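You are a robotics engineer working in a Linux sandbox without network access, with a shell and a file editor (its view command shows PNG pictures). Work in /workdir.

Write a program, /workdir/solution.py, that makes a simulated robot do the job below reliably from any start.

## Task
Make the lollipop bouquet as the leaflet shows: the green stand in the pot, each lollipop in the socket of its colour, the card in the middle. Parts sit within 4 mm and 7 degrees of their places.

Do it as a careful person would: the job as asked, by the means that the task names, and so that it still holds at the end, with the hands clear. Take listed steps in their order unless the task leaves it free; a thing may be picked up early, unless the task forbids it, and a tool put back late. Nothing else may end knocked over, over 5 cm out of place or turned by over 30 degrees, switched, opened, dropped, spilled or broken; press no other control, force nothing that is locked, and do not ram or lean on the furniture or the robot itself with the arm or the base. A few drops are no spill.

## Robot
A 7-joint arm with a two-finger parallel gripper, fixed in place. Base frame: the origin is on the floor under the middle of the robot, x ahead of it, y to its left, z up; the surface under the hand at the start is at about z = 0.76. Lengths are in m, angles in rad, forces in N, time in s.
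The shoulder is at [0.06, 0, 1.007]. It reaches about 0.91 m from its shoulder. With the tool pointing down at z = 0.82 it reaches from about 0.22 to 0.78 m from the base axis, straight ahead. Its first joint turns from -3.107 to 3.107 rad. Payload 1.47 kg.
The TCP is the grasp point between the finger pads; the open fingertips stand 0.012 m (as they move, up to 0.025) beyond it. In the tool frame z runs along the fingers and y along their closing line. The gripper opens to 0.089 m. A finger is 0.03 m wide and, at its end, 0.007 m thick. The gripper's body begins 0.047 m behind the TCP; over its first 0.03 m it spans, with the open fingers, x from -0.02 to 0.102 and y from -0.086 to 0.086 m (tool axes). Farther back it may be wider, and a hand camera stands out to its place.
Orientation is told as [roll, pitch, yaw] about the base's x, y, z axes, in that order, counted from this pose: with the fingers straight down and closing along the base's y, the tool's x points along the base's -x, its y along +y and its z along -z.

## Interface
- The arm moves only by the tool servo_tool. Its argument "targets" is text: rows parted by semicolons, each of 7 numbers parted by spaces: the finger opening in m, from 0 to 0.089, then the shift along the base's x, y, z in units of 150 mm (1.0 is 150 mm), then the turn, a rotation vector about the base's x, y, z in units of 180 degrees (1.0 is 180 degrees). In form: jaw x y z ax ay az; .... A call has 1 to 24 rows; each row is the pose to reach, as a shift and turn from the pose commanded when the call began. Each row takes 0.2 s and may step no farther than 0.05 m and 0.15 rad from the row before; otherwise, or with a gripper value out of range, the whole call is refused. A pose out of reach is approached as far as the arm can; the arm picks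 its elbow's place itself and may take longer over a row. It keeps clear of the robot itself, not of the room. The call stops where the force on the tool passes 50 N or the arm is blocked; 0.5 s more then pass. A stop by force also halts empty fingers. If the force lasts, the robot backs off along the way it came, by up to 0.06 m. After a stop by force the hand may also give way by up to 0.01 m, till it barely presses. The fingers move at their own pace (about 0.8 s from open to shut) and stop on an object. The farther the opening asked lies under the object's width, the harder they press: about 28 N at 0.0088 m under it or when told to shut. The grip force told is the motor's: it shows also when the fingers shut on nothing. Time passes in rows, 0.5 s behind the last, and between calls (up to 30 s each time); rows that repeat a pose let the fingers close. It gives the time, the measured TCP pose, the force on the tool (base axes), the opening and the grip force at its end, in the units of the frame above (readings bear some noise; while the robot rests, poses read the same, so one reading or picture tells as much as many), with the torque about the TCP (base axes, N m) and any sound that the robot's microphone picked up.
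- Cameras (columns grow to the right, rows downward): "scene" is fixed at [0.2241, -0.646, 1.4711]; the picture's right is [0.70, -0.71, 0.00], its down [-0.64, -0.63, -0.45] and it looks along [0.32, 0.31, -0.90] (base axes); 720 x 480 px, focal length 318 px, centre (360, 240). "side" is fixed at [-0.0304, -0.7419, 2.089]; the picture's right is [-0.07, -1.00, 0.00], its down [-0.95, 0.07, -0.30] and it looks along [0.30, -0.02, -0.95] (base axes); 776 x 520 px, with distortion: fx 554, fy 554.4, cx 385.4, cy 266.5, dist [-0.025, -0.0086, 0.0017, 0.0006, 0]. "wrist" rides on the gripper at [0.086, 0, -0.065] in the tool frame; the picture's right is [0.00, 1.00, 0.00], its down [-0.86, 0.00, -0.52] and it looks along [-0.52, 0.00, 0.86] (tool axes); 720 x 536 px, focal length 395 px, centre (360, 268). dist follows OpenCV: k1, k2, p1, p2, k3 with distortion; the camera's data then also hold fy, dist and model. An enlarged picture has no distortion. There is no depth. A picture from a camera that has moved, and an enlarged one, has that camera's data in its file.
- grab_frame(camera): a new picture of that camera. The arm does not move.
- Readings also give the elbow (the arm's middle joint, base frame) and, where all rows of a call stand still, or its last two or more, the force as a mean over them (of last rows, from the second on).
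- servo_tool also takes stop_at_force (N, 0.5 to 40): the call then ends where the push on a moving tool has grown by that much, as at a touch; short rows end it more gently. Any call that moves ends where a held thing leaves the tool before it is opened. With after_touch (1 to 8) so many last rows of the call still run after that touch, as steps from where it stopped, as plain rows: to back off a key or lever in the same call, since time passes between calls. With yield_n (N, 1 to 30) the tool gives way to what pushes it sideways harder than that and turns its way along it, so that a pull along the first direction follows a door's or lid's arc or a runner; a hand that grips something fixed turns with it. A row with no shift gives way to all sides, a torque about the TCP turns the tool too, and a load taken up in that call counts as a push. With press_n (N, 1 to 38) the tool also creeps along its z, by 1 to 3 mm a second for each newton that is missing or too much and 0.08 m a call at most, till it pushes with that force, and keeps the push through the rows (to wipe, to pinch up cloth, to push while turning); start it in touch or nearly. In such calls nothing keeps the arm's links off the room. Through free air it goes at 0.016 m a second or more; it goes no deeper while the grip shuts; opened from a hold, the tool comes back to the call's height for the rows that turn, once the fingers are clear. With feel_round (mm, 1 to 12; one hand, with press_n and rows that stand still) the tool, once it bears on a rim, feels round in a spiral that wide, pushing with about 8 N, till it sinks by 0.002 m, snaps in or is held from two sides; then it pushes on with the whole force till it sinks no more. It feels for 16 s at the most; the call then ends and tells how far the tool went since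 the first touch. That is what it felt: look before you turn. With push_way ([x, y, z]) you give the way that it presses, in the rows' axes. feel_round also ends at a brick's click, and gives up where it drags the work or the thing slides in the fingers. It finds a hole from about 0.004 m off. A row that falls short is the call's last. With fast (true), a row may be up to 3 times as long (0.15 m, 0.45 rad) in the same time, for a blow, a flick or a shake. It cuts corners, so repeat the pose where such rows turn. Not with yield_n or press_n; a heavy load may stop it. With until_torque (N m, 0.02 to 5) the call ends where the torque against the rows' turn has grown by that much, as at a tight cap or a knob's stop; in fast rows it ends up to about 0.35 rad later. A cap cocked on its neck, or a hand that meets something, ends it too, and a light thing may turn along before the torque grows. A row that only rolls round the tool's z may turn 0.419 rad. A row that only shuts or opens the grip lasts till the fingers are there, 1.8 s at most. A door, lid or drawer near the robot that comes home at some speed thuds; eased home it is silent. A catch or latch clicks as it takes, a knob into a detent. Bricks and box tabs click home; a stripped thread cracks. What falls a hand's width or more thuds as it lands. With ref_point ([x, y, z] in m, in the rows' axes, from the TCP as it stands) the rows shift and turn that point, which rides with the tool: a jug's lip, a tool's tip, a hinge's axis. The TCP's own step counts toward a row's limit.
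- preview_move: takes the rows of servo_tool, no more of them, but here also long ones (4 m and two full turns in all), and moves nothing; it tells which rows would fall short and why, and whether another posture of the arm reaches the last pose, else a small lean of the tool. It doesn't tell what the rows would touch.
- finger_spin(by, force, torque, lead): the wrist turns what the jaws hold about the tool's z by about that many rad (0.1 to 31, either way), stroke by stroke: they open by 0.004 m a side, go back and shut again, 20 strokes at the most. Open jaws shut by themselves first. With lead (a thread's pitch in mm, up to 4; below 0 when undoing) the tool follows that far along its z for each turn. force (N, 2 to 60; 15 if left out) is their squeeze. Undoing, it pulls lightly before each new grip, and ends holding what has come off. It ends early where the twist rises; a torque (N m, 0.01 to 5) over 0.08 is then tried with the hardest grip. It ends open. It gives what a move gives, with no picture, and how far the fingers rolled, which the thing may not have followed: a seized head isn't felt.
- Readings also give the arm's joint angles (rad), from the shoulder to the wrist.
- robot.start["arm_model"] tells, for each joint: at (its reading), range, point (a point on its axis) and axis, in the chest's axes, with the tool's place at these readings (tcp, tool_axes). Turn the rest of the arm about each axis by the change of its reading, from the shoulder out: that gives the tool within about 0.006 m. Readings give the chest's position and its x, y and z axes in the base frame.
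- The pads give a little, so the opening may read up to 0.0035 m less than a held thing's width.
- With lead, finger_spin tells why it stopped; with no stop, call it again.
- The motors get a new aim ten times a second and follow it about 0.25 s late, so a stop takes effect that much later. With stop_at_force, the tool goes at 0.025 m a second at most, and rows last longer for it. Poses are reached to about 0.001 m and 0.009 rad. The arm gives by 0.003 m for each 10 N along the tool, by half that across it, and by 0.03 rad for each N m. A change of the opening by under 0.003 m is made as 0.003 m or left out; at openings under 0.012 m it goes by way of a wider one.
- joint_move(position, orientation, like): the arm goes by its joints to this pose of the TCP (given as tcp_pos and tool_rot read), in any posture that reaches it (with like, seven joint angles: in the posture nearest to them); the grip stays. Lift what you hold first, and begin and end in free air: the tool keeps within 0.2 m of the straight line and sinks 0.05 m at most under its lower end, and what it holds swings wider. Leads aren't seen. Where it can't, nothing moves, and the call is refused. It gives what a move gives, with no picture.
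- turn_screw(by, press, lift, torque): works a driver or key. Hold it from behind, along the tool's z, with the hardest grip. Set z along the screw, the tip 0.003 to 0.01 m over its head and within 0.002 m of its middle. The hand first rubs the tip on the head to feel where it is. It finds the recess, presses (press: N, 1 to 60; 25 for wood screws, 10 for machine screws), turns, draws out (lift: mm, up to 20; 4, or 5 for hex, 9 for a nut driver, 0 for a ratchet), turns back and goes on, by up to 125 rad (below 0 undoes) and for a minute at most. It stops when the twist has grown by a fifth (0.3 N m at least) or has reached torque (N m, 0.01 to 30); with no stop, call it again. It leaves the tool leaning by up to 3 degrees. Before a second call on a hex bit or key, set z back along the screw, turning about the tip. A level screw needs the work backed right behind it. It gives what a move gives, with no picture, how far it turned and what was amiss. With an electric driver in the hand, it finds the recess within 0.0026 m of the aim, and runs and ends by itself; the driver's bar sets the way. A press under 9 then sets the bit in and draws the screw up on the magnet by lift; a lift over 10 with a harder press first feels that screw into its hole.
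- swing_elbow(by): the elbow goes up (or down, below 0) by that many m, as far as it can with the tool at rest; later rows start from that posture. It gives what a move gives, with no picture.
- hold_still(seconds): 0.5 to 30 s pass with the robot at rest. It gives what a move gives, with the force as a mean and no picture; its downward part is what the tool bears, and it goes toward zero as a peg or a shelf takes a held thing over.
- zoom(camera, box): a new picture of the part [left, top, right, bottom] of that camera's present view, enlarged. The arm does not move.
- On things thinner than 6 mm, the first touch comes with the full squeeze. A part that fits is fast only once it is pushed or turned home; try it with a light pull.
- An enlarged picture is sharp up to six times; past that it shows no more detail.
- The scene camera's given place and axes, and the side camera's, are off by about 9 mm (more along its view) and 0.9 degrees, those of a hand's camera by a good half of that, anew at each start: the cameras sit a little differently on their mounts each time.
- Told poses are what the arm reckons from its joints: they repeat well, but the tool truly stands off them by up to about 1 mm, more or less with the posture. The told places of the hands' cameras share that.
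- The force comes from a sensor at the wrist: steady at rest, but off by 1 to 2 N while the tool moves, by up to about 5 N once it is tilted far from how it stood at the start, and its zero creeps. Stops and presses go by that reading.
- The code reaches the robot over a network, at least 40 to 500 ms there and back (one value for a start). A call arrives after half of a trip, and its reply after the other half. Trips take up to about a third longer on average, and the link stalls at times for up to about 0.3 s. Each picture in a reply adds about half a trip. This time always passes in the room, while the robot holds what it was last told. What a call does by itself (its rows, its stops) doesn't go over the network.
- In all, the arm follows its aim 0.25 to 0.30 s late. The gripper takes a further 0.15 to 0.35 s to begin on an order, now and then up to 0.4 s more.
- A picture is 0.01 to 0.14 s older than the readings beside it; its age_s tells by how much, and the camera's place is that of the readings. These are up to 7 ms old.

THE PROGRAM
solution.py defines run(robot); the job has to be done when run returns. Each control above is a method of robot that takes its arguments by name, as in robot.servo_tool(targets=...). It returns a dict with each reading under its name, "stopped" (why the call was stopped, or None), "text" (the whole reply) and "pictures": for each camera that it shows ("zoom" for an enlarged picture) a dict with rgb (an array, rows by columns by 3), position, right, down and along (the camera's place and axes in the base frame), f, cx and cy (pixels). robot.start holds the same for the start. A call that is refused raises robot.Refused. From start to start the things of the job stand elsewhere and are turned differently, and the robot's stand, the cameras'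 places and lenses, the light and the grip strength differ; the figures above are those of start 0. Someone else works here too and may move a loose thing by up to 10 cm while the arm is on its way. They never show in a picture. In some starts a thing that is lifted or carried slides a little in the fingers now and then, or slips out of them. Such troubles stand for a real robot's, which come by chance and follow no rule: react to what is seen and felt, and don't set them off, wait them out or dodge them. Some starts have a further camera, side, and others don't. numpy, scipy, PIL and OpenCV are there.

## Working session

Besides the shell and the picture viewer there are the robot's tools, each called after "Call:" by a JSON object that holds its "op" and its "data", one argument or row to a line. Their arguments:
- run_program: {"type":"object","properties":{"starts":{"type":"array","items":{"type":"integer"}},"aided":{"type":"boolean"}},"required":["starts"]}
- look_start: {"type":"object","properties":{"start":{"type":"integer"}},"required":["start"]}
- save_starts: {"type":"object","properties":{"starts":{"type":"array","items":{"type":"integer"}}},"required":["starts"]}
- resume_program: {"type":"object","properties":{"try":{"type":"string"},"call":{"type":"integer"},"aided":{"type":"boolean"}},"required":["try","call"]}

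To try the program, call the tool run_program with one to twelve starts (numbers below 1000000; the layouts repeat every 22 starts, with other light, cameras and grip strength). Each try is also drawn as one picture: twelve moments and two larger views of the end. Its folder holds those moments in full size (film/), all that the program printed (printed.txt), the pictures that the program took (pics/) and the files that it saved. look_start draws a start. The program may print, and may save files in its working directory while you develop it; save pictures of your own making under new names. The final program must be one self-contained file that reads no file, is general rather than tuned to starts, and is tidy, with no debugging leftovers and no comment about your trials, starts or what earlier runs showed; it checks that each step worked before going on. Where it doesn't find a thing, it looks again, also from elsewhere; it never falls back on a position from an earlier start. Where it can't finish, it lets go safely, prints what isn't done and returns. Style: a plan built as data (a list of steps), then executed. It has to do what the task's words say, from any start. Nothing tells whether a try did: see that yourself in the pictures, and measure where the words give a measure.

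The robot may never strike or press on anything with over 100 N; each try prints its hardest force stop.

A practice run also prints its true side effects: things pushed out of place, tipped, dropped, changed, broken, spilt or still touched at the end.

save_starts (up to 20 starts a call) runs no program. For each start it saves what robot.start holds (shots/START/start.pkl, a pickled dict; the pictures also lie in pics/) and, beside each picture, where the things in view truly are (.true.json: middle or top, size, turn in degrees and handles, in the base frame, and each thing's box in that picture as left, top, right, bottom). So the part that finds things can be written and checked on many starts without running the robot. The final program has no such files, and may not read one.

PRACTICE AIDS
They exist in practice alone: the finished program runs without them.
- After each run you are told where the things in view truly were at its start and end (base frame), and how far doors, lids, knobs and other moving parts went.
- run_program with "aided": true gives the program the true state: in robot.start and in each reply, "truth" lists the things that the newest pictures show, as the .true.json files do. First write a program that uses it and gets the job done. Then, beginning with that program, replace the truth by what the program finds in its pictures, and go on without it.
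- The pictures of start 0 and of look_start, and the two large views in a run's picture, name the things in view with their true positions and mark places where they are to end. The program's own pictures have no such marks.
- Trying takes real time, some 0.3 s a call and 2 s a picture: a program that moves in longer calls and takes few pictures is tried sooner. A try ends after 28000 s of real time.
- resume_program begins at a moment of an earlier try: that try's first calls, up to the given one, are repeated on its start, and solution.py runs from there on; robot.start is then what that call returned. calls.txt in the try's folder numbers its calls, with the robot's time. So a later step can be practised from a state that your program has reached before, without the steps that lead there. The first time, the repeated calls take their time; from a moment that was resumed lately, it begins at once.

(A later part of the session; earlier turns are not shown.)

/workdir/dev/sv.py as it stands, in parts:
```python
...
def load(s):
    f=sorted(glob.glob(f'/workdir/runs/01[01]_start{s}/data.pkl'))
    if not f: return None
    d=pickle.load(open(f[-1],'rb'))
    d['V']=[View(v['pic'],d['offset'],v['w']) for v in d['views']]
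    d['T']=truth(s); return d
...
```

```bash
cd /workdir; cat src/m3_kin.py src/m4_view.py src/m5_fit.py
```

```text
# ---------------------------------------------------------------- the arm

class Kinematics:
    """Forward and inverse kinematics for many postures at once, from the robot's own arm model."""

    def __init__(self, start):
        model = start["arm_model"]
        chest = frame(start["chest position"], np.array(start["chest axes"]).T)
        self.zero = np.array(model["at"])
        self.points = put(chest, model["point"])
        self.axes = unit(np.array(model["axis"]) @ chest[:3, :3].T)
        self.tool = chest @ along(model["tcp"], model["tool_axes"][2], model["tool_axes"][0])
        self.cross = np.array([np.cross(axis, np.eye(3)).T for axis in self.axes])
        self.shoulder = self.points[0]
        low, high = np.array(model["range"]).T
        self.low, self.high = low + 0.12, high - 0.12
        self.low[[1, 3, 5]], self.high[[1, 3, 5]] = (-0.8, 0.6, -1.2), (1.6, 2.68, 2.6)
        elbow, wrist, flange = self.points[[3, 4, 6]]
        bend = wrist + self.axes[4] * ((elbow - wrist) @ self.axes[4])
        knee = flange + self.axes[6] * ((wrist - flange) @ self.axes[6])
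        self.limbs = [(3, np.c_[np.linspace(bend, wrist, 9)[:-1], np.full(8, 0.065)]),
                      (4, np.c_[wrist + np.outer([-0.04, 0, 0.04], self.axes[5]), np.full(3, 0.055)]),
                      (5, np.c_[np.linspace(knee, flange, 5), np.full(5, 0.048)])]

    def links(self, joints):
        """How each link has moved from the model's posture: (n, 7, 4, 4)."""
        change = (np.reshape(joints, (-1, 7)) - self.zero)[..., None, None]
        axes = np.eye(3) + np.sin(change) * self.cross + (1 - np.cos(change)) * (self.cross @ self.cross)
        moves = np.zeros(axes.shape[:2] + (4, 4))
        moves[..., :3, :3], moves[..., 3, 3] = axes, 1
        moves[..., :3, 3] = self.points - (axes @ self.points[..., None])[..., 0]
        for k in range(1, 7):
            moves[:, k] = moves[:, k - 1] @ moves[:, k]
        return moves

    def forward(self, joints):
        return self.links(joints)[:, 6] @ self.tool

    def rates(self, moves):
        """The tool's shift and (scaled) turn for each joint: (n, 7, 6)."""
        tools = (moves[:, 6] @ self.tool)[:, None, :3, 3]
        axes = (moves[..., :3, :3] @ self.axes[..., None])[..., 0]
        points = (moves[..., :3, :3] @ self.points[..., None])[..., 0] + moves[..., :3, 3]
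        return np.concatenate([np.cross(axes, tools - points), 0.25 * axes], -1)

    def solve(self, poses, joints, swivel=None):
        """Joint angles from the given ones on that reach the poses, and their merit (below zero: none).

        With a swivel, the spare freedom is used to bring the third joint near it and the fifth near zero."""
        poses = np.asarray(poses).reshape(-1, 4, 4)
        joints = np.array(np.broadcast_to(joints, (len(poses), 7)))
        settle = 0 if swivel is None else 18
        for count in range(settle + 13):
            moves = self.links(joints)
            tools, rates = moves[:, 6] @ self.tool, self.rates(moves)
            miss = np.c_[poses[:, :3, 3] - tools[:, :3, 3],
                         0.25 * turn_between(tools[:, :3, :3], poses[:, :3, :3])]
            normal = np.swapaxes(rates, 1, 2) @ rates + 2e-5 * np.eye(6)
            if count == settle + 12 or (count >= settle and np.abs(miss).max() < 2e-5):
                break
            wish = np.zeros_like(joints)
            if count < settle:
                wish[:, 2], wish[:, 4] = 0.9 * (swivel - joints[:, 2]), -0.5 * joints[:, 4]
            rest = miss - (wish[:, None] @ rates)[:, 0]
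            step = wish + (rates @ np.linalg.solve(normal, rest[..., None]))[..., 0]
            joints += step / np.maximum(1, np.abs(step).max(1, keepdims=True) / 0.5)
            joints[:, 3] = np.clip(joints[:, 3], 0.5, 3.1)
        if swivel is not None:
            joints[:, 6] = (joints[:, 6] + np.pi) % (2 * np.pi) - np.pi
        room = np.minimum(joints - self.low, self.high - joints).min(-1)
        ease = 12 * (np.sqrt(np.linalg.eigvalsh(normal)[:, 0]) - 0.012)
        apart = 5 * (norm(poses[:, :2, 3] - self.shoulder[:2]) - 0.25)
        return joints, np.where(norm(miss) < 3e-4, np.min([room, ease, apart], 0), -1.0)

    def postures(self, poses):
        """An elbow-up posture for each pose, and its merit (below zero where there is none)."""
        poses = np.asarray(poses).reshape(-1, 4, 4)
        best, merit = np.zeros((len(poses), 7)), np.full(len(poses), -1.0)
        wrists = put(poses, [[0, 0, -0.25]])[:, 0] - self.shoulder
        for swivel in (0.0, 0.8, -0.8):
            todo = np.flatnonzero((merit < 0.2) & (norm(wrists) < 0.73))
            if not len(todo):
                break
            seeds = np.tile([0, 0.3, swivel, 1.5, 0, 1.2, 0], (len(todo), 1))
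            seeds[:, 0] = np.arctan2(wrists[todo, 1], wrists[todo, 0]) - 0.7 * swivel
            seeds[:, 6] = -turn_between(self.forward(seeds)[:, :3, :3], poses[todo, :3, :3])[:, 2]
            joints, value = self.solve(poses[todo], seeds, swivel)
            value *= 0.7 if swivel else 1
            better = value > merit[todo]
            best[todo[better]], merit[todo[better]] = joints[better], value[better]
        return best, merit

    def clearance(self, joints, solids):
        moves = self.links(joints)
        return np.min([clearance(moves[:, link], beads, solids) for link, beads in self.limbs], 0)


# ---------------------------------------------------------------- pictures

NOMINAL_MOUNT = along(CAMERA_AT, CAMERA_LOOKS, Y)

# Hue and its leeway in degrees, least and most saturation, once the board is balanced to plain grey.
TINTS = {"red": (1, 10, 0.45, 2), "orange": (26, 9, 0.57, 2), "yellow": (48, 10, 0.48, 2),
         "green": (132, 26, 0.20, 2), "blue": (214.5, 6, 0.47, 2), "purple": (270, 17, 0.33, 2),
         "pink": (329, 21, 0.13, 0.56), "wood": (31, 9, 0.25, 0.60)}


class View:
    """A picture and the camera that took it."""

    def __init__(self, picture, offset=0.0, opening=None):
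        axes = np.array([picture[name] for name in ("right", "down", "along")]).T
        self.told = frame(np.array(picture["position"]) - offset, Rotation.from_matrix(axes).as_matrix())
        self.pose = self.told
        self.tool = self.told @ inverse(NOMINAL_MOUNT)
        self.rgb = picture["rgb"]
        self.gain = np.ones(3, np.float32)
        self.focal = picture["f"]
        self.centre = np.array([picture["cx"], picture["cy"]]) - 0.5
        self.size = np.array(self.rgb.shape[1::-1])
        self.opening = opening
        self.tints = {}

    @property
    def eye(self):
        return self.pose[:3, 3]

    @cached_property
    def smooth(self):
        return cv2.GaussianBlur(self.rgb.astype(np.float32), (0, 0), 0.8)

    @cached_property
    def whiteness(self):
        return (self.smooth * self.gain).min(-1)

    def tint(self, name):
        """How well each pixel has this tint, from 0 to 1."""
        if name not in self.tints:
            hue, saturation, value = cv2.split(cv2.cvtColor(self.smooth * self.gain / 255, cv2.COLOR_RGB2HSV))
            middle, leeway, least, most = TINTS[name]
            off = np.abs((hue - middle + 180) % 360 - 180)
            self.tints[name] = np.float32(ramp(off, leeway + 1.5, leeway - 1.5) * ramp(value, 0.08, 0.14) * ramp(
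                np.minimum(saturation - least, most - saturation), -0.04, 0.04))
        return self.tints[name]

    @cached_property
    def unblocked(self):
        """1 where the fingers do not stand in the picture, else 0."""
        mask = np.ones(self.rgb.shape[:2], np.uint8)
        for solid in finger_solids(self.opening) if self.opening is not None else ():
            corners = put(self.tool @ solid.pose, grid(*[(-1, 1)] * 3) * solid.half)
            pixels = np.clip(self.project(corners), -3000, 3000)
            cv2.fillConvexPoly(mask, cv2.convexHull(pixels.round().astype(np.int32)), 0)
        return cv2.erode(mask, np.ones((7, 7))).astype(np.float32)

    def pixels(self, seen):
        """Where points of the camera's own frame lie in the picture."""
        return seen[..., :2] / np.maximum(seen[..., 2:], 1e-3) * self.focal + self.centre

    def project(self, points):
        return self.pixels(local(self.pose, points))

    def scale(self, points):
        """Pixels for each metre at these points."""
        return self.focal / np.maximum(local(self.pose, points)[..., 2], 1e-3)

    def rays(self, pixels):
        flat = (np.asarray(pixels) - self.centre) / self.focal
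        return unit(np.concatenate([flat, np.ones_like(flat[..., :1])], -1) @ self.pose[:3, :3].T)

    def contains(self, pixels):
        return ((pixels > 3) & (pixels < self.size - 4)).all(-1)

    def shows(self, pixels):
        return self.contains(pixels) & (sample(self.unblocked, pixels) > 0.5)


def sample(image, pixels):
    """The image's values at these pixels, interpolated."""
    flat = np.asarray(pixels, np.float32).reshape(-1, 2)
    count = len(flat)
    flat = np.pad(flat, ((0, 256 - count % 256), (0, 0))).reshape(-1, 256, 2)
    values = cv2.remap(image, np.clip(flat, -9, 9000), None, cv2.INTER_LINEAR, borderMode=cv2.BORDER_REPLICATE)
    return values.reshape(-1, *image.shape[2:])[:count].reshape(*np.shape(pixels)[:-1], *image.shape[2:])


def ramp(value, low, high):
    return np.clip((value - low) / (high - low), 0, 1)


def mean_over(views, points, value):
    """The mean of value(view) at each point over the views that show it, and how many views do."""
    total = count = 0
    for view in views:
        shown = view.shows(view.project(points))
        total, count = total + value(view) * shown, count + shown
    return total / np.maximum(count, 1), count


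def tint_at(views, tint, points):
    return mean_over(views, points, lambda view: sample(view.tint(tint), view.project(points)))


# ---------------------------------------------------------------- fitting models to the edges in pictures
# A model's edges are rows of marks: a point on an edge, then the edge's direction there.

def line(a, b, count):
    a, b = np.asarray(a, float), np.asarray(b, float)
    return np.c_[np.linspace(a, b, 2 * count + 1)[1::2], np.tile(unit(b - a), (count, 1))]


def oblong(half_x, half_y, z, step):
    corners = np.array([[1, 1, 1], [-1, 1, 1], [-1, -1, 1], [1, -1, 1], [1, 1, 1]]) * [half_x, half_y, z]
    return np.vstack([line(a, b, int(norm(b - a) / step)) for a, b in zip(corners, corners[1:])])


def circle(centre, axis, radius, count):
    spokes = heading(np.arange(count) * 2 * np.pi / count) @ along(centre, axis)[:3, :3].T
    return np.c_[centre + radius * spokes, np.cross(unit(axis), spokes)]


def ball_outline(centre, radius, eye, count):
    sine = min(radius / norm(eye - centre), 0.9)
    return circle(centre + unit(eye - centre) * radius * sine, eye - centre, radius * np.sqrt(1 - sine ** 2), count)


def rod_outline(a, b, radius, eye, count):
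    axes = along(a, b - a, eye - a + 1e-6)
    sine = min(radius / max(local(axes, eye)[0], 1e-6), 0.9)
    offsets = radius * np.array([[sine, side * np.sqrt(1 - sine ** 2), 0] for side in (1, -1)]) @ axes[:3, :3].T
    return np.vstack([line(a + offset, b + offset, count) for offset in offsets])


def twist(values):
    return frame(values[:3], spin(values[3:6]))


def edge_peaks(view, pixels, normals, reach, most):
    """Offsets and strengths (0 to 1) of the clearest edges that cross each pixel's normal."""
    offsets = np.arange(-reach - 2, reach + 2.1, 0.5)
    across = pixels[:, None] + offsets[:, None] * normals[:, None]
    beside = (normals[:, ::-1] * [1.5, -1.5])[:, None]
    profile = sum(sample(view.smooth, across + side * beside) for side in (-1, 0, 1)) / 3
    slope = norm(gaussian_filter1d(profile, 1.4, axis=1, order=1))
    contrast = (slope / (norm(profile) + 60))[:, 1:-1]
    before, here, after = slope[:, :-2], slope[:, 1:-1], slope[:, 2:]
    strength = np.where((here > before) & (here >= after), contrast ** 2 / (contrast ** 2 + 0.012 ** 2), 0)
    exact = offsets[1:-1] + 0.25 * np.clip((before - after) / np.minimum(before - 2 * here + after, -1e-6), -1, 1)
    rank = np.argsort(-np.where(strength > 0, contrast, 0) * np.exp(-(exact / reach) ** 2), axis=1)[:, :most]
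    return np.take_along_axis(exact, rank, 1), np.take_along_axis(strength, rank, 1)


class Edges:
    """The edges near a model's marks, and how the marks move toward them as the model does (taken as linear).

    Steps are changes of the model's values, counted in their spreads."""

    def __init__(self, slopes, peaks, strengths):
        self.slopes, self.peaks, self.strengths = (np.float32(np.vstack(part)) for part in (slopes, peaks, strengths))
        self.prior = np.eye(self.slopes.shape[1])

    def agreement(self, steps, width):
        misses = (np.float32(steps) @ self.slopes.T)[..., None] - self.peaks
        return self.strengths * np.exp(-0.5 * np.minimum((misses / width) ** 2, 60))

    def ranked(self, steps, width):
        merit = 60 * self.agreement(steps, width).max(-1).mean(-1) - 0.5 * (steps ** 2).sum(-1)
        return steps[np.argsort(-merit)]

    def stiffness(self, weights):
        return (weights.sum(-1)[..., None] * self.slopes).swapaxes(-1, -2) @ self.slopes + self.prior

    def settle(self, steps, widths):
        for width in widths:
            weights = self.agreement(steps, width)
            weights /= weights.sum(-1, keepdims=True) + 0.3
            pull = (weights * self.peaks).sum(-1) @ self.slopes
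            steps = np.linalg.solve(self.stiffness(weights), pull[..., None])[..., 0]
        return self.ranked(steps, widths[-1] + 0.2)

    def search(self, steps):
        """Tries steps through a few edges each, drawn at first at random, then mostly from the best steps so far."""
        chance = np.random.default_rng(0)
        anywhere = np.float64(self.strengths.ravel()) ** 2 + 1e-9
        for keep in (0, 0.6, 0.6, 0.6, 0.6):
            odds = np.float64(self.agreement(steps, 1.5).reshape(len(steps), -1)) + 1e-9
            odds = keep * odds / odds.sum(1, keepdims=True) + (1 - keep) * anywhere / anywhere.sum()
            picks = np.vstack([chance.choice(len(row), (400 // len(odds), len(self.prior)), p=row) for row in odds])
            rows = self.slopes[picks // self.peaks.shape[1]]
            pull = (self.peaks.ravel()[picks, None] * rows).sum(1)
            tries = np.linalg.solve(rows.swapaxes(1, 2) @ rows + self.prior, pull[..., None])[..., 0]
            steps = self.settle(np.vstack([steps, self.ranked(tries, 2.0)[:12]]), (2.5, 1.5, 1.0))
            apart = np.abs((steps[:, None] - steps) @ self.slopes.T).mean(-1) > 0.7
            steps = steps[(apart | ~np.tri(len(steps), k=-1, dtype=bool)).all(1)][:8]
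        return steps


Sight = namedtuple("Sight", "view place marks")
Match = namedtuple("Match", "values doubt support")


def match(sights, spread, search=True):
    """Finds the values that lay marks onto edges, how doubtful each is, and each mark's support by an edge.

    sights(values) lists views, the marks that each shows, and place(values): their frame in the camera's.
    The values lie within about their spread of zero."""
    spread = np.asarray(spread, float)
    free = np.flatnonzero(spread)
    values, doubt = np.zeros((2, len(spread)))
    for wide in (search, False, False):
        steps, parts = values[free][None] / spread[free], []
        for view, place, marks in sights(values):
            if len(marks):
                pixels = view.pixels(put(place(values), marks[:, :3]))
                tangents = unit(view.pixels(put(place(values), marks[:, :3] + 1e-4 * marks[:, 3:])) - pixels)
                normals = tangents[:, ::-1] * [1, -1]
                moved = [view.pixels(put(place(values + 1e-3 * step), marks[:, :3])) for step in np.diag(spread)[free]]
                slopes = 1e3 * ((moved - pixels) * normals).sum(-1).T
                reach = np.clip(2.5 * np.percentile(norm(slopes), 80), 5, 80) if wide else 5
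                peaks, strengths = edge_peaks(view, pixels, normals, reach, 8 if wide else 3)
                parts.append((slopes, peaks + slopes @ steps.T, strengths))
        if not parts:
            return Match(values, spread, np.zeros(1))
        edges = Edges(*zip(*parts))
        steps = edges.settle(edges.search(steps) if wide else steps, (1.5, 1.0, 0.8, 0.7, 0.7))
        values[free] = steps[0] * spread[free]
    agreement = edges.agreement(steps[0], 1.0)
    doubt[free] = np.sqrt(np.diag(np.linalg.inv(edges.stiffness(agreement)))) * spread[free]
    return Match(values, doubt, agreement.max(-1))


def visible_marks(model, view, pose, others=(), held=False):
    """The marks of a model at this pose that the view shows."""
    eye = local(pose, view.eye)
    marks = model.edges(eye)
    pixels = view.project(put(pose, marks[:, :3]))
    marks = marks[view.contains(pixels) if held else view.shows(pixels)]
    if len(marks) and model.exact:
        marks = marks[~hidden(eye, marks[:, :3], model.bulk, -0.0004)]
    if len(marks):
        fingers = [solid.at(view.tool) for solid in finger_solids(view.opening)] if held else []
        marks = marks[~hidden(view.eye, put(pose, marks[:, :3]), [*others, *fingers], 0.0005)]
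    return marks


Fit = namedtuple("Fit", "pose doubt support marks")


def fit(model, views, pose, spread, others=(), held=False, search=True):
    """The model's pose that suits the views best; the spread is of shifts and turns along its own axes."""
    def sights(values):
        return [Sight(view, lambda v, seen=inverse(view.pose) @ pose: seen @ twist(v),
                      visible_marks(model, view, pose @ twist(values), others, held)) for view in views]

    values, doubt, support = match(sights, spread, search)
    return Fit(pose @ twist(values), doubt, support.mean(), len(support))
```

```bash
cd /workdir; cat src/m5b_models.py src/m6_find.py
```

```text
# ---------------------------------------------------------------- the edges of the things

# A thing's solids, its marks as seen from a place, spots that show it by their tints, and whether the solids are exact.
Model = namedtuple("Model", "bulk edges spots exact", defaults=[(), True])


def finger_edges(opening):
    y, z = opening / 2, fingertip(opening)
    marks = np.vstack([line((-0.015, y, z - 0.028), (-0.015, y, z - 0.006), 14),
                       line((-0.010, y, z - 0.0008), (0.010, y, z - 0.0008), 14),
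                       line((0.0156, y + 0.0069, z - 0.011), (0.0156, y + 0.0069, z - 0.005), 6),
                       line((0.0148, y + 0.003, z - 0.0012), (0.0148, y + 0.006, z - 0.0012), 5)])
    return np.vstack([marks, marks * [1, -1, 1, 1, -1, 1]])


def pot_edges(eye):
    return np.vstack([oblong(0.049, 0.049, POT_RIM, 0.006), oblong(0.045, 0.045, POT_RIM, 0.008)])


def stand_edges(eye):
    marks = [oblong(0.0425, 0.0425, 0.006, 0.006), circle(POST[:3, 3], Z, 0.009, 20), circle(POST[:3, 3], Z, 0.0048, 12),
             rod_outline(0.02 * Z, POST[:3, 3], 0.009, eye, 4)]
    for socket in SOCKETS.values():
        mouth, axis = socket[:3, 3], socket[:3, 2]
        marks += [circle(mouth, axis, 0.0062, 16), circle(mouth, axis, 0.0041, 10),
                  rod_outline(mouth, mouth + 0.028 * axis, 0.0062, eye, 4)]
    return np.vstack(marks)


def tip_edges(length, radius, eye):
    """The outline of a stick's rounded end."""
    marks = ball_outline((length - radius) * Z, radius, eye, 36)
    beyond = marks[:, 2] - marks[:, 2].mean()
    return marks[beyond > 0.6 * beyond.max()]


def lollipop_edges(eye):
    head = ball_outline(np.zeros(3), HEAD - 0.0001, eye, 56)
    return np.vstack([head[np.abs(head[:, 2]) > 0.003], rod_outline(0.031 * Z, (STICK - 0.003) * Z, 0.00225, eye, 20),
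                      tip_edges(STICK, 0.00225, eye)])


def card_edges(eye):
    face = 0.002 * np.sign(eye[1]) * Y
    rims = np.vstack([circle(face, Y, DISC, 40), circle(-face, Y, DISC, 40)])
    return np.vstack([rims[rims[:, 2] < DISC - 0.001], tip_edges(CARD_STICK, 0.0029, eye),
                      rod_outline(0.032 * Z, (CARD_STICK - 0.004) * Z, 0.0029, eye, 30)])


def table_edges(eye):
    return np.vstack([line((-0.5, -0.195, -0.009), (0.43, -0.195, -0.009), 50),
                      line((0.43, -0.195, -0.009), (0.43, 0.1, -0.009), 30),
                      line((-0.375, 0.165, 0.118), (-0.235, 0.165, 0.118), 20),
                      line((-0.226, 0.170, 0.118), (-0.226, 0.220, 0.118), 10)])


def leaflet_edges(eye):
    corners = put(LEAFLET_LEAN, [[-0.21, 0, 0.15], [-0.21, 0, 0.004], [0.21, 0, 0.004], [0.21, 0, 0.15]])
    return np.vstack([line(a, b, 30) for a, b in zip(corners, corners[1:])])


def holder_model(block):
    return Model([block], lambda eye: oblong(*block.half[:2], 0.030, 0.006),
                 [("wood", oblong(*0.8 * block.half[:2], 0.030, 0.01)[:, :3])])


BARE_HEAD = Model([], lambda eye: ball_outline(np.zeros(3), HEAD, eye, 36))
MODELS = {
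    "board": Model([BOARD], lambda eye: oblong(0.2995, 0.1445, -0.0005, 0.012)),
    "table": Model([TABLE, GIFTS, CLUTTER], table_edges, exact=False),
    "leaflet": Model(LEAFLET, leaflet_edges, exact=False),
    "holder": holder_model(HOLDER),
    "card holder": holder_model(CARD_HOLDER),
    "pot": Model(POT, pot_edges, [("pink", oblong(0.046, 0.046, POT_RIM - 0.002, 0.01)[:, :3])]),
    "stand": Model(STAND, stand_edges, [("green", oblong(0.037, 0.037, 0.006, 0.012)[:, :3])] + [
        (colour, put(SOCKETS[colour], np.outer([0.006, 0.011, 0.016], Z))) for colour in COLOURS]),
    "card": Model(CARD, card_edges),
    **{colour: Model(LOLLIPOP, lollipop_edges, [(colour, grid(*[(-0.006, 0, 0.006)] * 2, (-0.007, 0.007)))])
       for colour in COLOURS}}


# ---------------------------------------------------------------- finding things

def spot_board(views, shoulder):
    """The work board's rough pose and a score: a plain oblong in patterned blue cloth, wood at its left end."""
    cell, cells = 0.008, 300
    steps = (np.arange(cells) - cells // 2) * cell
    plane = grid(steps, steps, [BOARD_TOP]).reshape(cells, cells, 3)
    total, weight = np.zeros((cells, cells, 2)), np.full((cells, cells, 1), 1e-3)
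    for view in views:
        red, _, blue = np.moveaxis(cv2.GaussianBlur(view.smooth, (0, 0), 1.5) + 4, -1, 0)
        blueness = (blue - red) / (blue + red)
        clues = np.dstack([2 * ramp(blueness, 0.08, 0.25) - 1, ramp(-blueness, 0.12, 0.25)])
        pixels = view.project(plane)
        shown = (view.shows(pixels) & (view.scale(plane) < 2000))[..., None]
        total += sample(clues, pixels) * shown
        weight += shown
    cloth, wood = np.moveaxis(total / weight, -1, 0).astype(np.float32)
    patch = grid(steps[105:196], steps[105:196], [0]).reshape(91, 91, 3)
    best = -1, None
    for yaw in np.radians(np.arange(0, 360, 2.0)):
        spots = patch @ spin(yaw * Z)
        beyond = (np.abs(spots[..., :2]) - BOARD.half[:2]).max(-1)
        masks = [(beyond > 0) & (beyond < 0.035), (beyond < 0) & (beyond > -0.035), beyond < 0,
                 HOLDER.gap(spots + [0.19, 0, 0.01]) < 0]
        ring, edge, inside, holder = (np.float32(mask / mask.sum()) for mask in masks)
        score = (cv2.filter2D(cloth, -1, ring - (edge + inside) / 2) + cv2.filter2D(wood, -1, holder - inside)) / 3
        score[(plane - shoulder) @ heading(yaw + np.pi / 2) < 0.1] = -1
        if score.max() > best[0]:
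            best = score.max(), upright(plane.reshape(-1, 3)[score.argmax()], yaw)
    return best


def calibrate(views, board):
    """How the hand camera sits off its told place, and the board's pose and its support by edges.

    The fingers fix the camera's place in the hand; the board's rim, seen from many sides, fixes its turn."""
    blend = copy.copy(views[0])
    blend.smooth = np.mean([view.smooth for view in views], 0)

    def fingers(mount):
        return [Sight(blend, lambda v: inverse(NOMINAL_MOUNT @ mount @ twist(v)), finger_edges(blend.opening))]

    def rims(values):
        return [Sight(view, lambda v, told=view.told: inverse(told @ mount @ twist(v)) @ board @ twist(v[6:]),
                      visible_marks(MODELS["board"], view, board)) for view in views]

    def remount():
        for view in views:
            view.pose = view.told @ mount

    mount = twist(match(lambda _: fingers(np.eye(4)), [0.005, 0.005, 0.008, 0.005, 0.005, 0.005]).values)
    remount()
    board = fit(MODELS["board"], views, board, [0.02, 0.02, 0.002, 0, 0, 0.03]).pose
    spread = [0.001, 0.001, 0.001, 0.005, 0.005, 0.002, 0.002, 0.002, 0.002, 0, 0, 0.003]
    values = match(lambda v: fingers(mount) + rims(v), spread).values
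    mount, board = mount @ twist(values), board @ twist(values[6:])
    remount()
    return mount, fit(MODELS["board"], views, board, [0.001, 0.001, 0.001, 0, 0, 0.002], search=False)


def white_balance(views, board):
    """Gains that make the board a plain middle grey."""
    points = put(board, grid(span(-0.28, 0.28, 0.01), span(-0.13, 0.13, 0.01), [0]))
    seen = [sample(view.smooth, view.project(points))[view.shows(view.project(points))] for view in views]
    return np.float32(152 / np.median(np.vstack(seen), 0))


def tint_score(model, views, poses):
    """How well the model's spots show their tints at each pose; 1 where no view shows them."""
    scores, weights = [], []
    for tint, spots in model.spots:
        value, count = tint_at(views, tint, put(poses, spots))
        scores.append((value * (count > 0)).mean(-1))
        weights.append((count > 0).mean(-1))
    return (np.sum(scores, 0) + 1e-3) / (np.sum(weights, 0) + 1e-3)


def stick_score(views, heads, ways):
    """How well a white stick shows that leaves each head each way."""
    points = heads[..., None, :] + np.linspace(0.036, STICK - 0.005, 12)[:, None] * ways[..., None, :]

    def ridge(view):
        aside = 0.005 * unit(np.cross(points - view.eye, ways[..., None, :]))
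        left, middle, right = (sample(view.whiteness, view.project(points + side * aside)) for side in (-1, 0, 1))
        return ramp((middle - np.maximum(left, right)) / (middle + 20), 0.02, 0.2) * ramp(middle, 70, 170)

    return mean_over(views, points, ridge)[0].mean(-1)


class Finder:
    """Finds things anywhere on the table in some views, given the poses of the things known so far."""

    def __init__(self, views, poses):
        self.views, self.poses = views, poses

    def solids(self):
        return [solid.at(pose) for name, pose in self.poses.items() for solid in MODELS[name].bulk]

    def patches(self, tint, shape, heights, yaws, count):
        """The poses, best first, where a patch of this tint and shape stands out in the planes at these heights."""
        cell = 0.004
        xs, ys = np.arange(-0.72, 0.45, cell), np.arange(-0.23, 0.30, cell)
        places = put(self.poses["board"], grid(xs, ys, heights)).reshape(len(xs), len(ys), len(heights), 3)
        amount = np.float32(tint_at(self.views, tint, places)[0])
        steps = cell * np.arange(-(reach := int(norm(shape.half[:2]) / cell) + 3), reach + 1)
        scores = []
        for yaw in yaws:
            gaps = Solid(shape.kind, upright((0, 0, 0), yaw), shape.half * [1, 1, 9]).gap(grid(steps, steps, [0]))
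            inside, around = gaps < 0, (gaps > 0.002) & (gaps < 0.012)
            kernel = (inside / inside.sum() - 0.6 * around / around.sum()).reshape(len(steps), -1)
            scores.append(cv2.filter2D(amount, -1, np.float32(kernel)).reshape(amount.shape))
        score, turn = np.max(scores, 0), np.argmax(scores, 0)
        behind = (local(self.poses["leaflet"], places)[..., 1] > -0.003) & (places @ Z > 0)
        score[behind & (local(self.poses["table"], places)[..., 0] > -0.39)] = 0
        for _ in range(count):
            best = np.unravel_index(score.argmax(), score.shape)
            if score[best] < 0.1:
                return
            yield upright(places[best], yaw_of(self.poses["board"]) + yaws[turn[best]])
            score[norm((places - places[best])[..., :2]) < max(0.022, shape.half[1])] = 0

    def best(self, name, guesses, spread, least=0.45):
        """The best of the fits that start from these guesses, if it is good enough."""
        model, others, best = MODELS[name], self.solids(), None
        for guess in guesses:
            found = fit(model, self.views, guess, spread, others)
            tint = tint_score(model, self.views, found.pose) if model.spots else 1
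            merit = found.support * min(1, found.marks / 40) * min(1, tint / 0.45)
            log("  find", name, round(found.support, 2), found.marks, round(float(tint), 2))
            if merit > least:
                best, least = found.pose, merit
            if merit > 0.8:
                break
        return best

    def block(self, name, tint, shape, height, turn):
        tops = self.patches(tint, shape, [height], np.arange(0, turn, np.pi / 16), 3)
        return self.best(name, (shifted(top, -height * Z) for top in tops), [0.005, 0.005, 0.001, 0, 0, 0.1])

    def stand(self):
        def guesses():
            for top in self.patches("green", PLATE, [0.006, 0.030, 0.056], [0, 0.4, 0.8, 1.2], 3):
                shifts = grid(*[span(-0.016, 0.016, 0.004)] * 2, [-0.006])
                poses = np.array([upright(top[:3, 3] + shift, yaw) for shift in shifts for yaw in span(0, 6.2, 0.1)])
                yield poses[tint_score(MODELS["stand"], self.views, poses).argmax()]
        return self.best("stand", guesses(), [0.004, 0.004, 0.005, 0.03, 0.03, 0.08])

    def card(self):
        top = self.poses["card holder"] @ along((0, 0, CARD_STICK + 0.005), -Z, X)
        top = top @ upright((0, 0, 0), np.pi * (top[:3, 1] @ self.poses["board"][:3, 1] > 0))
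        return self.best("card", [top @ upright((0, 0, 0), yaw) for yaw in (0, 0.5, -0.5, 1, -1, 1.5)],
                         [0.003, 0.003, 0.002, 0.02, 0.02, 0.15])

    def lollipop(self, colour):
        ways = heading(*grid(span(0, 6.25, 0.03), span(-0.55, 0.9, 0.07)).T)
        heights = [0.006, 0.015, 0.027, 0.045, 0.065, 0.085]
        guesses, others = [], self.solids()
        for top in self.patches(colour, LOLLIPOP[0], heights, [0], 3):
            head = fit(BARE_HEAD, self.views, top, [0.003, 0.003, 0.007, 0, 0, 0], others).pose[:3, 3]
            some = ways[(head + STICK * ways - self.poses["board"][:3, 3])[:, 2] > -0.045]
            score = stick_score(self.views, head, some) + 0.4 * tint_at(self.views, colour, head + 0.024 * some)[0]
            for _ in range(2):
                way = some[score.argmax()]
                guess = along(head, way, Z)
                guesses.append((score.max() * tint_score(MODELS[colour], self.views, guess), guess))
                score[some @ way > 0.94] = 0
        guesses.sort(key=lambda guess: -guess[0])
        log("  guesses", [round(float(g[0]), 2) for g in guesses])
        return self.best(colour, [guess for score, guess in guesses[:3] if score > 0.2], [0.005, 0.003, 0.003, 0.04, 0.07, 0])

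    def find(self, name):
        if name in COLOURS:
            return self.lollipop(name)
        return {"holder": lambda: self.block(name, "wood", HOLDER, 0.030, np.pi),
                "card holder": lambda: self.block(name, "wood", CARD_HOLDER, 0.030, np.pi),
                "pot": lambda: self.block(name, "pink", POT[0], POT_RIM, np.pi / 2),
                "stand": self.stand, "card": self.card}[name]()
```

```bash
cd /workdir; cat src/m7_arm.py; echo ------; cat dev/p6.py; echo -----; cat dev/devlog.py dev/lib.py dev/sv.py dev/tfind.py dev/b1.py
```

```text
# ---------------------------------------------------------------- moving the arm

POINTING_DOWN = np.diag([-1.0, 1.0, -1.0])
NO_LOAD = np.zeros((0, 4))


class Trouble(Exception):
    """A step did not work out."""


class Arm:
    """The arm with its gripper and hand camera."""

    def __init__(self, robot):
        self.robot = robot
        self.kinematics = Kinematics(robot.start)
        self.note(robot.start)
        self.jaw = min(self.width, WIDE_OPEN)
        self.offset = robot.start["pictures"]["wrist"]["position"] - put(self.pose, CAMERA_AT)

    def note(self, reply):
        """Takes in the readings of a reply and tells why the call was stopped, if it was."""
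        self.pose = frame(reply["tcp_pos"], Rotation.from_euler("xyz", reply["tool_rot"]).as_matrix() @ POINTING_DOWN)
        self.joints = np.array(reply["joint angles"])
        self.force = np.array(reply["contact_force"])
        self.width = reply["width"]
        return reply.get("stopped")

    def follow(self, poses, **options):
        rows = [[self.jaw, *(pose[:3, 3] - self.pose[:3, 3]) / 0.15,
                 *turn_between(self.pose[:3, :3], pose[:3, :3]) / np.pi] for pose in poses]
        targets = "; ".join(" ".join(f"{number:.6f}" for number in row) for row in rows)
        return self.note(self.robot.servo_tool(targets=targets, **options))

    def move(self, goal, step=0.025, **options):
        """Goes straight to the pose and tells why it stopped short, if it did."""
        poses = between(self.pose, goal, step, 0.1)[1:]
        while len(poses) > 22:
            stopped, poses = self.follow(poses[:22], **options), poses[22:]
            if stopped:
                return stopped
        return self.follow([*poses, goal], **options)

    def glide(self, goal, step=0.025):
        if self.move(goal, step):
            raise Trouble("a move was stopped")

    def grip(self, jaw):
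        self.jaw = min(jaw, WIDE_OPEN)
        self.follow([self.pose])

    def picture(self, around=None, least=180):
        """A new picture of the hand camera: all of it, or enlarged so that it just takes in some points."""
        if around is None:
            picture = self.robot.grab_frame(camera="wrist")["pictures"]["wrist"]
        else:
            whole = View(self.robot.start["pictures"]["wrist"])
            pixels = whole.project(around, self.pose @ NOMINAL_MOUNT)
            low, high = np.clip([pixels.min(0) - 40, pixels.max(0) + 40], 0, whole.size)
            size = whole.size * min(1, max(*(high - low) / whole.size, least / whole.size[0]))
            corner = np.clip((low + high - size) / 2, 0, whole.size - size)
            window = [int(edge) for edge in (*corner, *(corner + size))]
            picture = self.robot.zoom(camera="wrist", box=window)["pictures"]["zoom"]
        view = View(picture, self.offset, self.width)
        self.pose = view.tool
        return view

    def room(self, joints, solids, load=NO_LOAD):
        """How far arm, hand and load stay from the solids in each posture."""
        poses = self.kinematics.forward(joints)
        blades, body = hand_beads(round(self.width, 3))
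        return np.minimum(clearance(poses, np.vstack([blades[::5], body, load]), solids),
                          self.kinematics.clearance(joints, solids))

    def route(self, posture, solids, load):
        """Postures that lead to the given one with the TCP near the straight line, or above it."""
        ends = np.array([self.joints, posture])
        places = self.kinematics.forward(ends)[:, :3, 3]
        wanted = min(0.03, self.room(ends, solids, load).min() - 0.002)
        shares = span(0, 1, 1.3 / max(np.abs(ends[1] - ends[0]).max(), 0.1))[:, None]
        best = -1.0, None
        for lift, inward in itertools.product((0, 0.05, 0.1, 0.17, 0.25), (0, 0.12, 0.25)):
            plain = ends[0] + shares * (ends[1] - ends[0])
            poses = self.kinematics.forward(plain)
            poses[:, :3, 3] = places[0] + shares * (places[1] - places[0]) + lift * Z
            poses[:, :2, 3] *= 1 - inward
            joints, merit = self.kinematics.solve(poses, plain)
            stops = [ends[0], *joints[(merit > 0) & (np.abs(joints[:, None] - ends).max(2).min(1) > 0.02)], ends[1]]
            path = np.vstack([np.linspace(a, b, 2 + int(np.abs(b - a).max() / 0.05))
                              for a, b in zip(stops, stops[1:])])
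            room = self.room(path, solids, load).min()
            if room > best[0]:
                best = room, stops[1:]
            if room >= wanted:
                break
        if best[0] < min(wanted, 0.008):
            raise Trouble("there is no free way")
        return best[1]

    def jump(self, pose, posture, halvings=2):
        """One move by the joints; where the robot refuses it, two shorter ones."""
        rpy = Rotation.from_matrix(pose[:3, :3] @ POINTING_DOWN).as_euler("xyz")
        try:
            reply = self.robot.joint_move(position=pose[:3, 3].tolist(), orientation=rpy.tolist(),
                                          like=posture.tolist())
        except self.robot.Refused as refusal:
            log("refused", refusal)
            if not halvings:
                raise Trouble("the robot refuses the move") from refusal
            middle = (self.joints + posture) / 2
            self.jump(self.kinematics.forward(middle)[0], middle, halvings - 1)
            return self.jump(pose, posture, halvings - 1)
        if self.note(reply):
            raise Trouble("a move was stopped")
        log("jump off by", np.abs(self.joints - posture).max().round(2), (self.joints - posture).round(2) if np.abs(self.joints - posture).max() > .1 else "")

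    def travel(self, posture, solids, load=NO_LOAD):
        """Goes to the posture through free air."""
        for stop in self.route(posture, solids, load):
            self.jump(self.kinematics.forward(stop)[0], stop)

    def face(self, target, distance, side, solids, load=NO_LOAD):
        """Brings the camera to look at the target, as nearly from the given side as it can."""
        outward = np.arctan2(*(target - self.kinematics.shoulder)[1::-1])
        sides = np.vstack([unit(side), Z, heading(*grid(np.radians(range(0, 360, 30)), [1.3, 1.05, 0.8]).T)])
        options = [(2 * angle(way, side) + 0.25 * abs(roll) + 4 * farther, way, roll, farther) for way in sides
                   for roll in (0, 0.7, -0.7, 1.4, -1.4) for farther in (0, 0.08)]
        options.sort(key=lambda option: option[0])
        for first in range(0, len(options), 30):
            batch = options[first:first + 30]
            cameras = np.array([along(target + (distance + farther) * way, -way, np.cross(heading(outward + roll), way))
                                for _, way, roll, farther in batch])
            joints, merit = self.kinematics.postures(cameras @ inverse(NOMINAL_MOUNT))
            good = (merit > 0.08) & (self.room(joints, solids, load) > 0.03)
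            if good.any():
                return self.travel(joints[good.argmax()], solids, load)
        raise Trouble("there is no place to look from")
------


def run(robot):
    arm = Arm(robot)
    score, board = spot_board([View(p) for p in robot.start['pictures'].values()], arm.kinematics.shoulder)
    solids = [s.at(board) for s in (box((-1, .4), (-.2, 1), (-.05, 0)), box((-.4, .3), (.17, .4), (0, .27)), box((-.4, .3), (-.15, .15), (0, .07)), box((.2, .28), (.05, .07), (0, .2)))]
    arm.grip(WIDE_OPEN)
    views = []
    for eye, target in [((-.36, -.14), (-.31, -.05)), ((-.30, .10), (-.28, -.05)), ((-.05, .10), (-.05, -.07)), ((.2, .07), (.15, -.07)), ((.18, -.18), (.17, -.04)), ((-.08, -.15), (-.08, -.05))]:
        eye, target = put(board, [[*eye, .38], [*target, 0]])
        arm.face(target, norm(eye - target), eye - target, solids)
        pic = robot.grab_frame(camera='wrist')['pictures']['wrist']
        views.append(dict(pic=pic, w=arm.width, q=arm.joints, pose=arm.pose))
    pickle.dump(dict(views=views, board=board, offset=arm.offset, start=robot.start), open('data.pkl', 'wb'))
-----


import pickle, time
def log(*a):
    with open('log.txt', 'a') as f: print(*a, file=f)
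import glob,pickle,time,sys,os,json
sys.path.insert(0,'/workdir/dev')
from mont import mont
for _f in sorted(glob.glob('/workdir/src/m*.py')): exec(compile(open(_f).read(),_f,'exec'))
np.set_printoptions(precision=4,suppress=True,linewidth=170)
VERBOSE=[0]
def log(*a):
    if VERBOSE[0]: print(*a)
from lib import *
from b1 import truth
def load(s):
    f=sorted(glob.glob(f'/workdir/runs/01[01]_start{s}/data.pkl'))
    if not f: return None
    d=pickle.load(open(f[-1],'rb'))
    d['V']=[View(v['pic'],d['offset'],v['w']) for v in d['views']]
    d['T']=truth(s); return d
def overlay(view,pts,col=(255,0,255),im=None):
    im=view.rgb.copy() if im is None else im
    for u in view.project(pts):
        if abs(u).max()<5000: cv2.circle(im,(int(u[0]*8),int(u[1]*8)),7,col,-1,cv2.LINE_AA,3)
    return im
def prep(s):
    d=load(s)
    if d is None: return None
    mount,F=calibrate(d['V'],d['board']); d['mount']=mount; d['B']=B=F.pose
    P=put(B,grid(span(-.28,.28,.01),span(-.13,.13,.01),[0]))
    g=152/np.median(np.vstack([sample(v.smooth,v.project(P))[v.shows(v.project(P))] for v in d['V']]),0)
    for v in d['V']: v.gain=np.float32(g)
    T=d['T']; R={}
    for k,n in (('pot','pink flower pot'),('stand','green stand')):
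        R[k]=upright([*T[n]['centre'][:2],B[2,3]],np.radians(T[n]['yaw']))
    for c in COLOURS:
        t=T[c+' lollipop']; z=heading(np.radians(t['yaw']+90),np.radians(t['tilt']-90))
        R[c]=along(np.array(t['centre'])-.0485*z,z,Z)
    d['R']=R
    return d
import sys; sys.path.insert(0,'/workdir/dev')
from sv import *
VERBOSE[0]=len(sys.argv)>1
W={}
for s in [int(a) for a in sys.argv[1:]] or range(12):
    d=prep(s)
    if not d: continue
    V=d['V']; B=d['B']; P={'board':B}; t=time.time(); out=[]
    f=fit(MODELS['table'],V,B,[.03,.015,0,0,0,.025]); P['table']=f.pose; L=inverse(B)@f.pose; out.append(f"table {(L[:2,3]*1e3).round()} {np.degrees(yaw_of(L)):.1f} {f.support:.2f}")
    f=fit(MODELS['leaflet'],V,P['table']@frame((.045,.173,0)),[.02,.008,0,0,0,.01]); P['leaflet']=f.pose; L=inverse(B)@f.pose; out.append(f"leaf {(L[:2,3]*1e3).round()} {np.degrees(yaw_of(L)):.1f} {f.support:.2f}")
    for n in ('holder','card holder','pot','stand','card',*COLOURS):
        p=Finder(V,P).find(n)
        if p is None: out.append(n+' MISSING'); continue
        P[n]=p
        if n in COLOURS: e=norm(put(p,.0485*Z)-d['T'][n+' lollipop']['centre'])
        elif n in d['R']: e=norm((p-d['R'][n])[:3,3])+(n=='stand')*norm(turn_between(p[:3,:3],d['R'][n][:3,:3]))*.1
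        elif n=='card': e=norm(put(p,.0625*Z)-d['T']['round greeting card']['centre']); out.append(str(np.degrees(turn_between((B@along((0,0,0),-Z,X))[:3,:3],p[:3,:3])).round(1)))
        else: e=norm(local(B,p[:3,3])-([-.19,0,0] if n=='holder' else [.241,.06,0]))
        out.append(f'{n[:3]} {e*1e3:.1f}')
    print(s,' | '.join(out),f'{time.time()-t:.1f}s'); W[s]=P
if len(sys.argv)==1: pickle.dump(W,open('/workdir/dev/worlds.pkl','wb'))
from geo import *
import json
def truth(s):
    T={}
    for c in ('scene','wrist','side'):
        try:
            for t in json.load(open(f'/workdir/shots/{s}/pics/000_{c}.true.json'))['things']: T[t['name']]=t
        except FileNotFoundError: pass
    return T
if __name__=='__main__':
  ims=[]
  for s in range(12):
    T=truth(s); d=pickle.load(open(f'/workdir/shots/{s}/start.pkl','rb'))
    c=T['round greeting card']; R=Rz(np.radians(c['yaw']))
    if 'grey work board' in T: o=np.array(T['grey work board']['centre'])
    else: o=np.array(c['centre'])-R@[.241,.0615,.103]
    print(s,'base',((np.array([.06,0,0])-o)@R)[:2].round(3),{k.split()[0]+k.split()[-1][0]:((np.array(t['centre'])-o)@R)[:2].round(3).tolist() for k,t in T.items()})
    pic=d['pictures']['scene']
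    X,Y=np.meshgrid(np.arange(-.6,.45,.002),np.arange(.45,-.25,-.002))
    P=np.stack([X,Y,0*X],-1)@R.T+o; P[...,2]=.762
    uv=(proj(pic,P)-.5).astype(np.float32)
    ims.append(cv2.remap(pic['rgb'],uv[...,0],uv[...,1],cv2.INTER_LINEAR))
  mont(ims,'/workdir/pics/a.png',3,(525,350))
```

View /workdir/start0/pics/000_wrist.png

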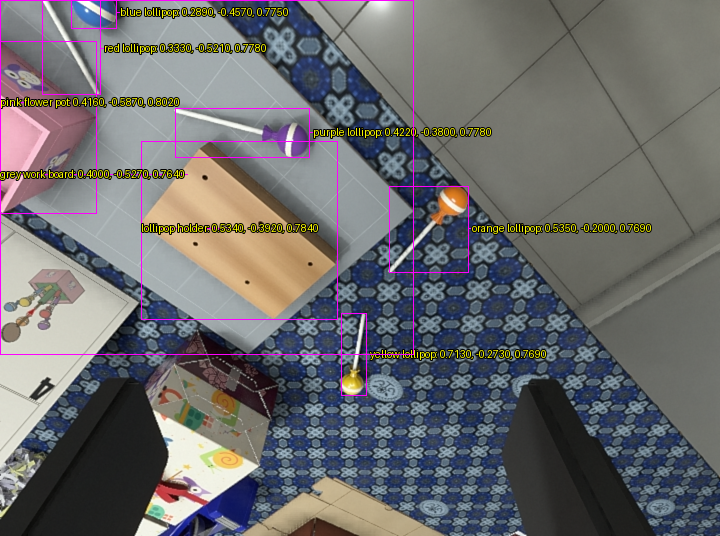

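```bash
cd /workdir; cat start0/pics/000_wrist.json; ls pics runs/008_start0 runs/008_start0/*; python3 -c "
import json
for t in json.load(open('shots/0/pics/000_scene.true.json'))['things']: print(t)
"; cat dev/p5.py; cat dev/mont.py
```

```text
{"position": [0.346, -0.2774, 1.171], "right": [0.0003, 1.0, -0.0012], "down": [0.8564, 0.0004, 0.5164], "along": [0.5164, -0.0012, -0.8564], "f": 395.0, "cx": 360.0, "cy": 268.0, "age_s": 0.107}runs/008_start0/calls.txt
runs/008_start0/data.pkl
runs/008_start0/film.png
runs/008_start0/printed.txt
runs/008_start0/solution.py

pics:
a.png
b.png
c.png
card.png
d.png
e.png
lol.png
m0.png
m1.png
m2.png
pot.png

runs/008_start0:
calls.txt
data.pkl
film
film.png
pics
printed.txt
solution.py

runs/008_start0/film:
00_0s.png
01_5s.png
02_5s.png
03_11s.png
04_11s.png
05_17s.png
06_17s.png
07_23s.png
08_23s.png
09_29s.png
10_29s.png
11_31s.png

runs/008_start0/pics:
000_scene.json
000_scene.png
000_side.json
000_side.png
000_wrist.json
000_wrist.png
003_wrist.json
003_wrist.png
007_wrist.json
007_wrist.png
009_wrist.json
009_wrist.png
012_wrist.json
012_wrist.png
015_wrist.json
015_wrist.png
018_wrist.json
018_wrist.png
022_wrist.json
022_wrist.png
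024_wrist.json
024_wrist.png
027_wrist.json
027_wrist.png
029_wrist.json
029_wrist.png
{'name': 'pink flower pot', 'centre': [0.416, -0.587, 0.802], 'size': [0.098, 0.098, 0.066], 'yaw': -45.0, 'tilt': 0, 'foot_top_z': [0.769, 0.835], 'box': [374, 277, 425, 329]}
{'name': 'green stand', 'centre': [0.166, -0.605, 0.801], 'size': [0.085, 0.085, 0.064], 'yaw': -89.0, 'tilt': 0, 'foot_top_z': [0.769, 0.833], 'box': [290, 368, 350, 435]}
{'name': 'red lollipop', 'centre': [0.333, -0.521, 0.778], 'size': [0.031, 0.029, 0.127], 'yaw': -78.0, 'tilt': 84, 'foot_top_z': [0.757, 0.8], 'box': [331, 289, 365, 337]}
{'name': 'yellow lollipop', 'centre': [0.713, -0.273, 0.769], 'size': [0.031, 0.029, 0.127], 'yaw': 78.0, 'tilt': 84, 'foot_top_z': [0.742, 0.797], 'box': [365, 144, 401, 171]}
{'name': 'blue lollipop', 'centre': [0.289, -0.457, 0.775], 'size': [0.031, 0.029, 0.127], 'yaw': 57.0, 'tilt': 79, 'foot_top_z': [0.749, 0.801], 'box': [290, 294, 343, 314]}
{'name': 'orange lollipop', 'centre': [0.535, -0.2, 0.769], 'size': [0.031, 0.029, 0.127], 'yaw': -118.0, 'tilt': 84, 'foot_top_z': [0.742, 0.797], 'box': [297, 176, 343, 187]}
{'name': 'purple lollipop', 'centre': [0.422, -0.38, 0.778], 'size': [0.031, 0.029, 0.127], 'yaw': 168.0, 'tilt': 84, 'foot_top_z': [0.757, 0.8], 'box': [319, 225, 350, 267]}
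{'name': 'round greeting card', 'centre': [0.273, -0.741, 0.867], 'size': [0.06, 0.006, 0.185], 'yaw': -135.0, 'tilt': 1, 'foot_top_z': [0.774, 0.959], 'box': [405, 394, 426, 439]}
{'name': 'lollipop holder', 'centre': [0.534, -0.392, 0.784], 'size': [0.17, 0.104, 0.03], 'yaw': -135.0, 'tilt': 0, 'foot_top_z': [0.769, 0.799], 'box': [349, 189, 393, 253]}
{'name': 'grey work board', 'centre': [0.4, -0.527, 0.764], 'size': [0.6, 0.29, 0.009], 'yaw': -135.0, 'tilt': 0, 'foot_top_z': [0.76, 0.769], 'box': [300, 188, 451, 447]}
def run(robot):
    b=Bot(robot); data=[]
    def snap(tag,box=None):
        p,R=b.pose(); pic=robot.grab_frame(camera='wrist')['pictures']['wrist']
        data.append(dict(tag=tag,p=p,R=R,pic=pic,w=b.last['width'],q=b.last['joint angles']))
        print(tag,p.round(4),b.last['width'],b.last['grip_force'],b.last['contact_force'],b.last['stopped'])
    pic=robot.start['pictures']['wrist']
    Rc=np.array([pic['right'],pic['down'],pic['along']]).T
    eye=np.array(pic['position'])+Rc@np.array([5.9,-2.6,10])*1e-3; Rc=Rc@Rot.from_rotvec(np.array([7.8,4.3,-3.5])*1e-3).as_matrix()
    def hit(u,v,z):
        d=Rc@[(u-360)/395,(v-268)/395,1]; return eye+d*(z-eye[2])/d[2]
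    head=hit(292,139,.784); tip=hit(176,111,.771); print(head,tip,np.linalg.norm(head-tip))
    f=tip-head; f[2]=0; f=unit(f); up=np.array([0,0,1.])
    t=np.radians(42); z=f*np.sin(t)-up*np.cos(t); x=f*np.cos(t)+up*np.sin(t); R=np.array([x,np.cross(z,x),z]).T
    p=head-R@[-.006,0,.015]
    low=min((p+R@[a,0,.025])[2] for a in(-.016,.016)); print('low',low); p[2]+=max(0,.7715-low)
    kin=Kinematics(robot.start); q,m=kin.postures(frame(p+.1*up,R)); print(q,m)
    b.take(robot.joint_move(position=list(p+.1*up),orientation=list(R2rpy(R)),like=list(q[0])))
    b.go(p+.08*up,R,jaw=.05); snap('hover')
    b.go(p+.01*up,R); b.go(p,R,stop_at_force=6,step=.004); snap('down')
    b.take(robot.servo_tool(targets='0.018 0 0 0 0 0 0')); b.jaw=.018; snap('shut')
    b.go(p+.12*up,R,step=.02); snap('up')
    b.take(robot.hold_still(seconds=5)); snap('wait')
    R2=Rot.from_rotvec(np.cross(f,-up)*1.2).as_matrix()@R
    b.go(p+.2*up,R); b.go(p+.2*up,R2); snap('turned')
    d=R2@R.T@unit(tip-head); print(d)
    # press the tip on the board to see how it pivots and slides
    p2=np.array([.36,-.45,.769+.112*abs(d[2])+.02]); b.go(p2+.05*up,R2); b.go(p2,R2); snap('over')
    r=b.go(p2+.05*d,R2,stop_at_force=3,step=.003); snap('touch'); print(r['text'])
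    r=b.go(b.pose()[0]+.006*d,R2,stop_at_force=8,step=.002); snap('press')
    b.go(p2+.05*up,R2); snap('after')
    pickle.dump(data,open('data.pkl','wb'))
import pickle,sys,numpy as np,cv2
from PIL import Image
def mont(ims,out,cols=2,size=(720,536)):
    ims=[cv2.resize(i,size,interpolation=cv2.INTER_AREA) for i in ims]
    while len(ims)%cols: ims.append(np.zeros_like(ims[0]))
    Image.fromarray(np.vstack([np.hstack(ims[i:i+cols]) for i in range(0,len(ims),cols)])).save(out)
```

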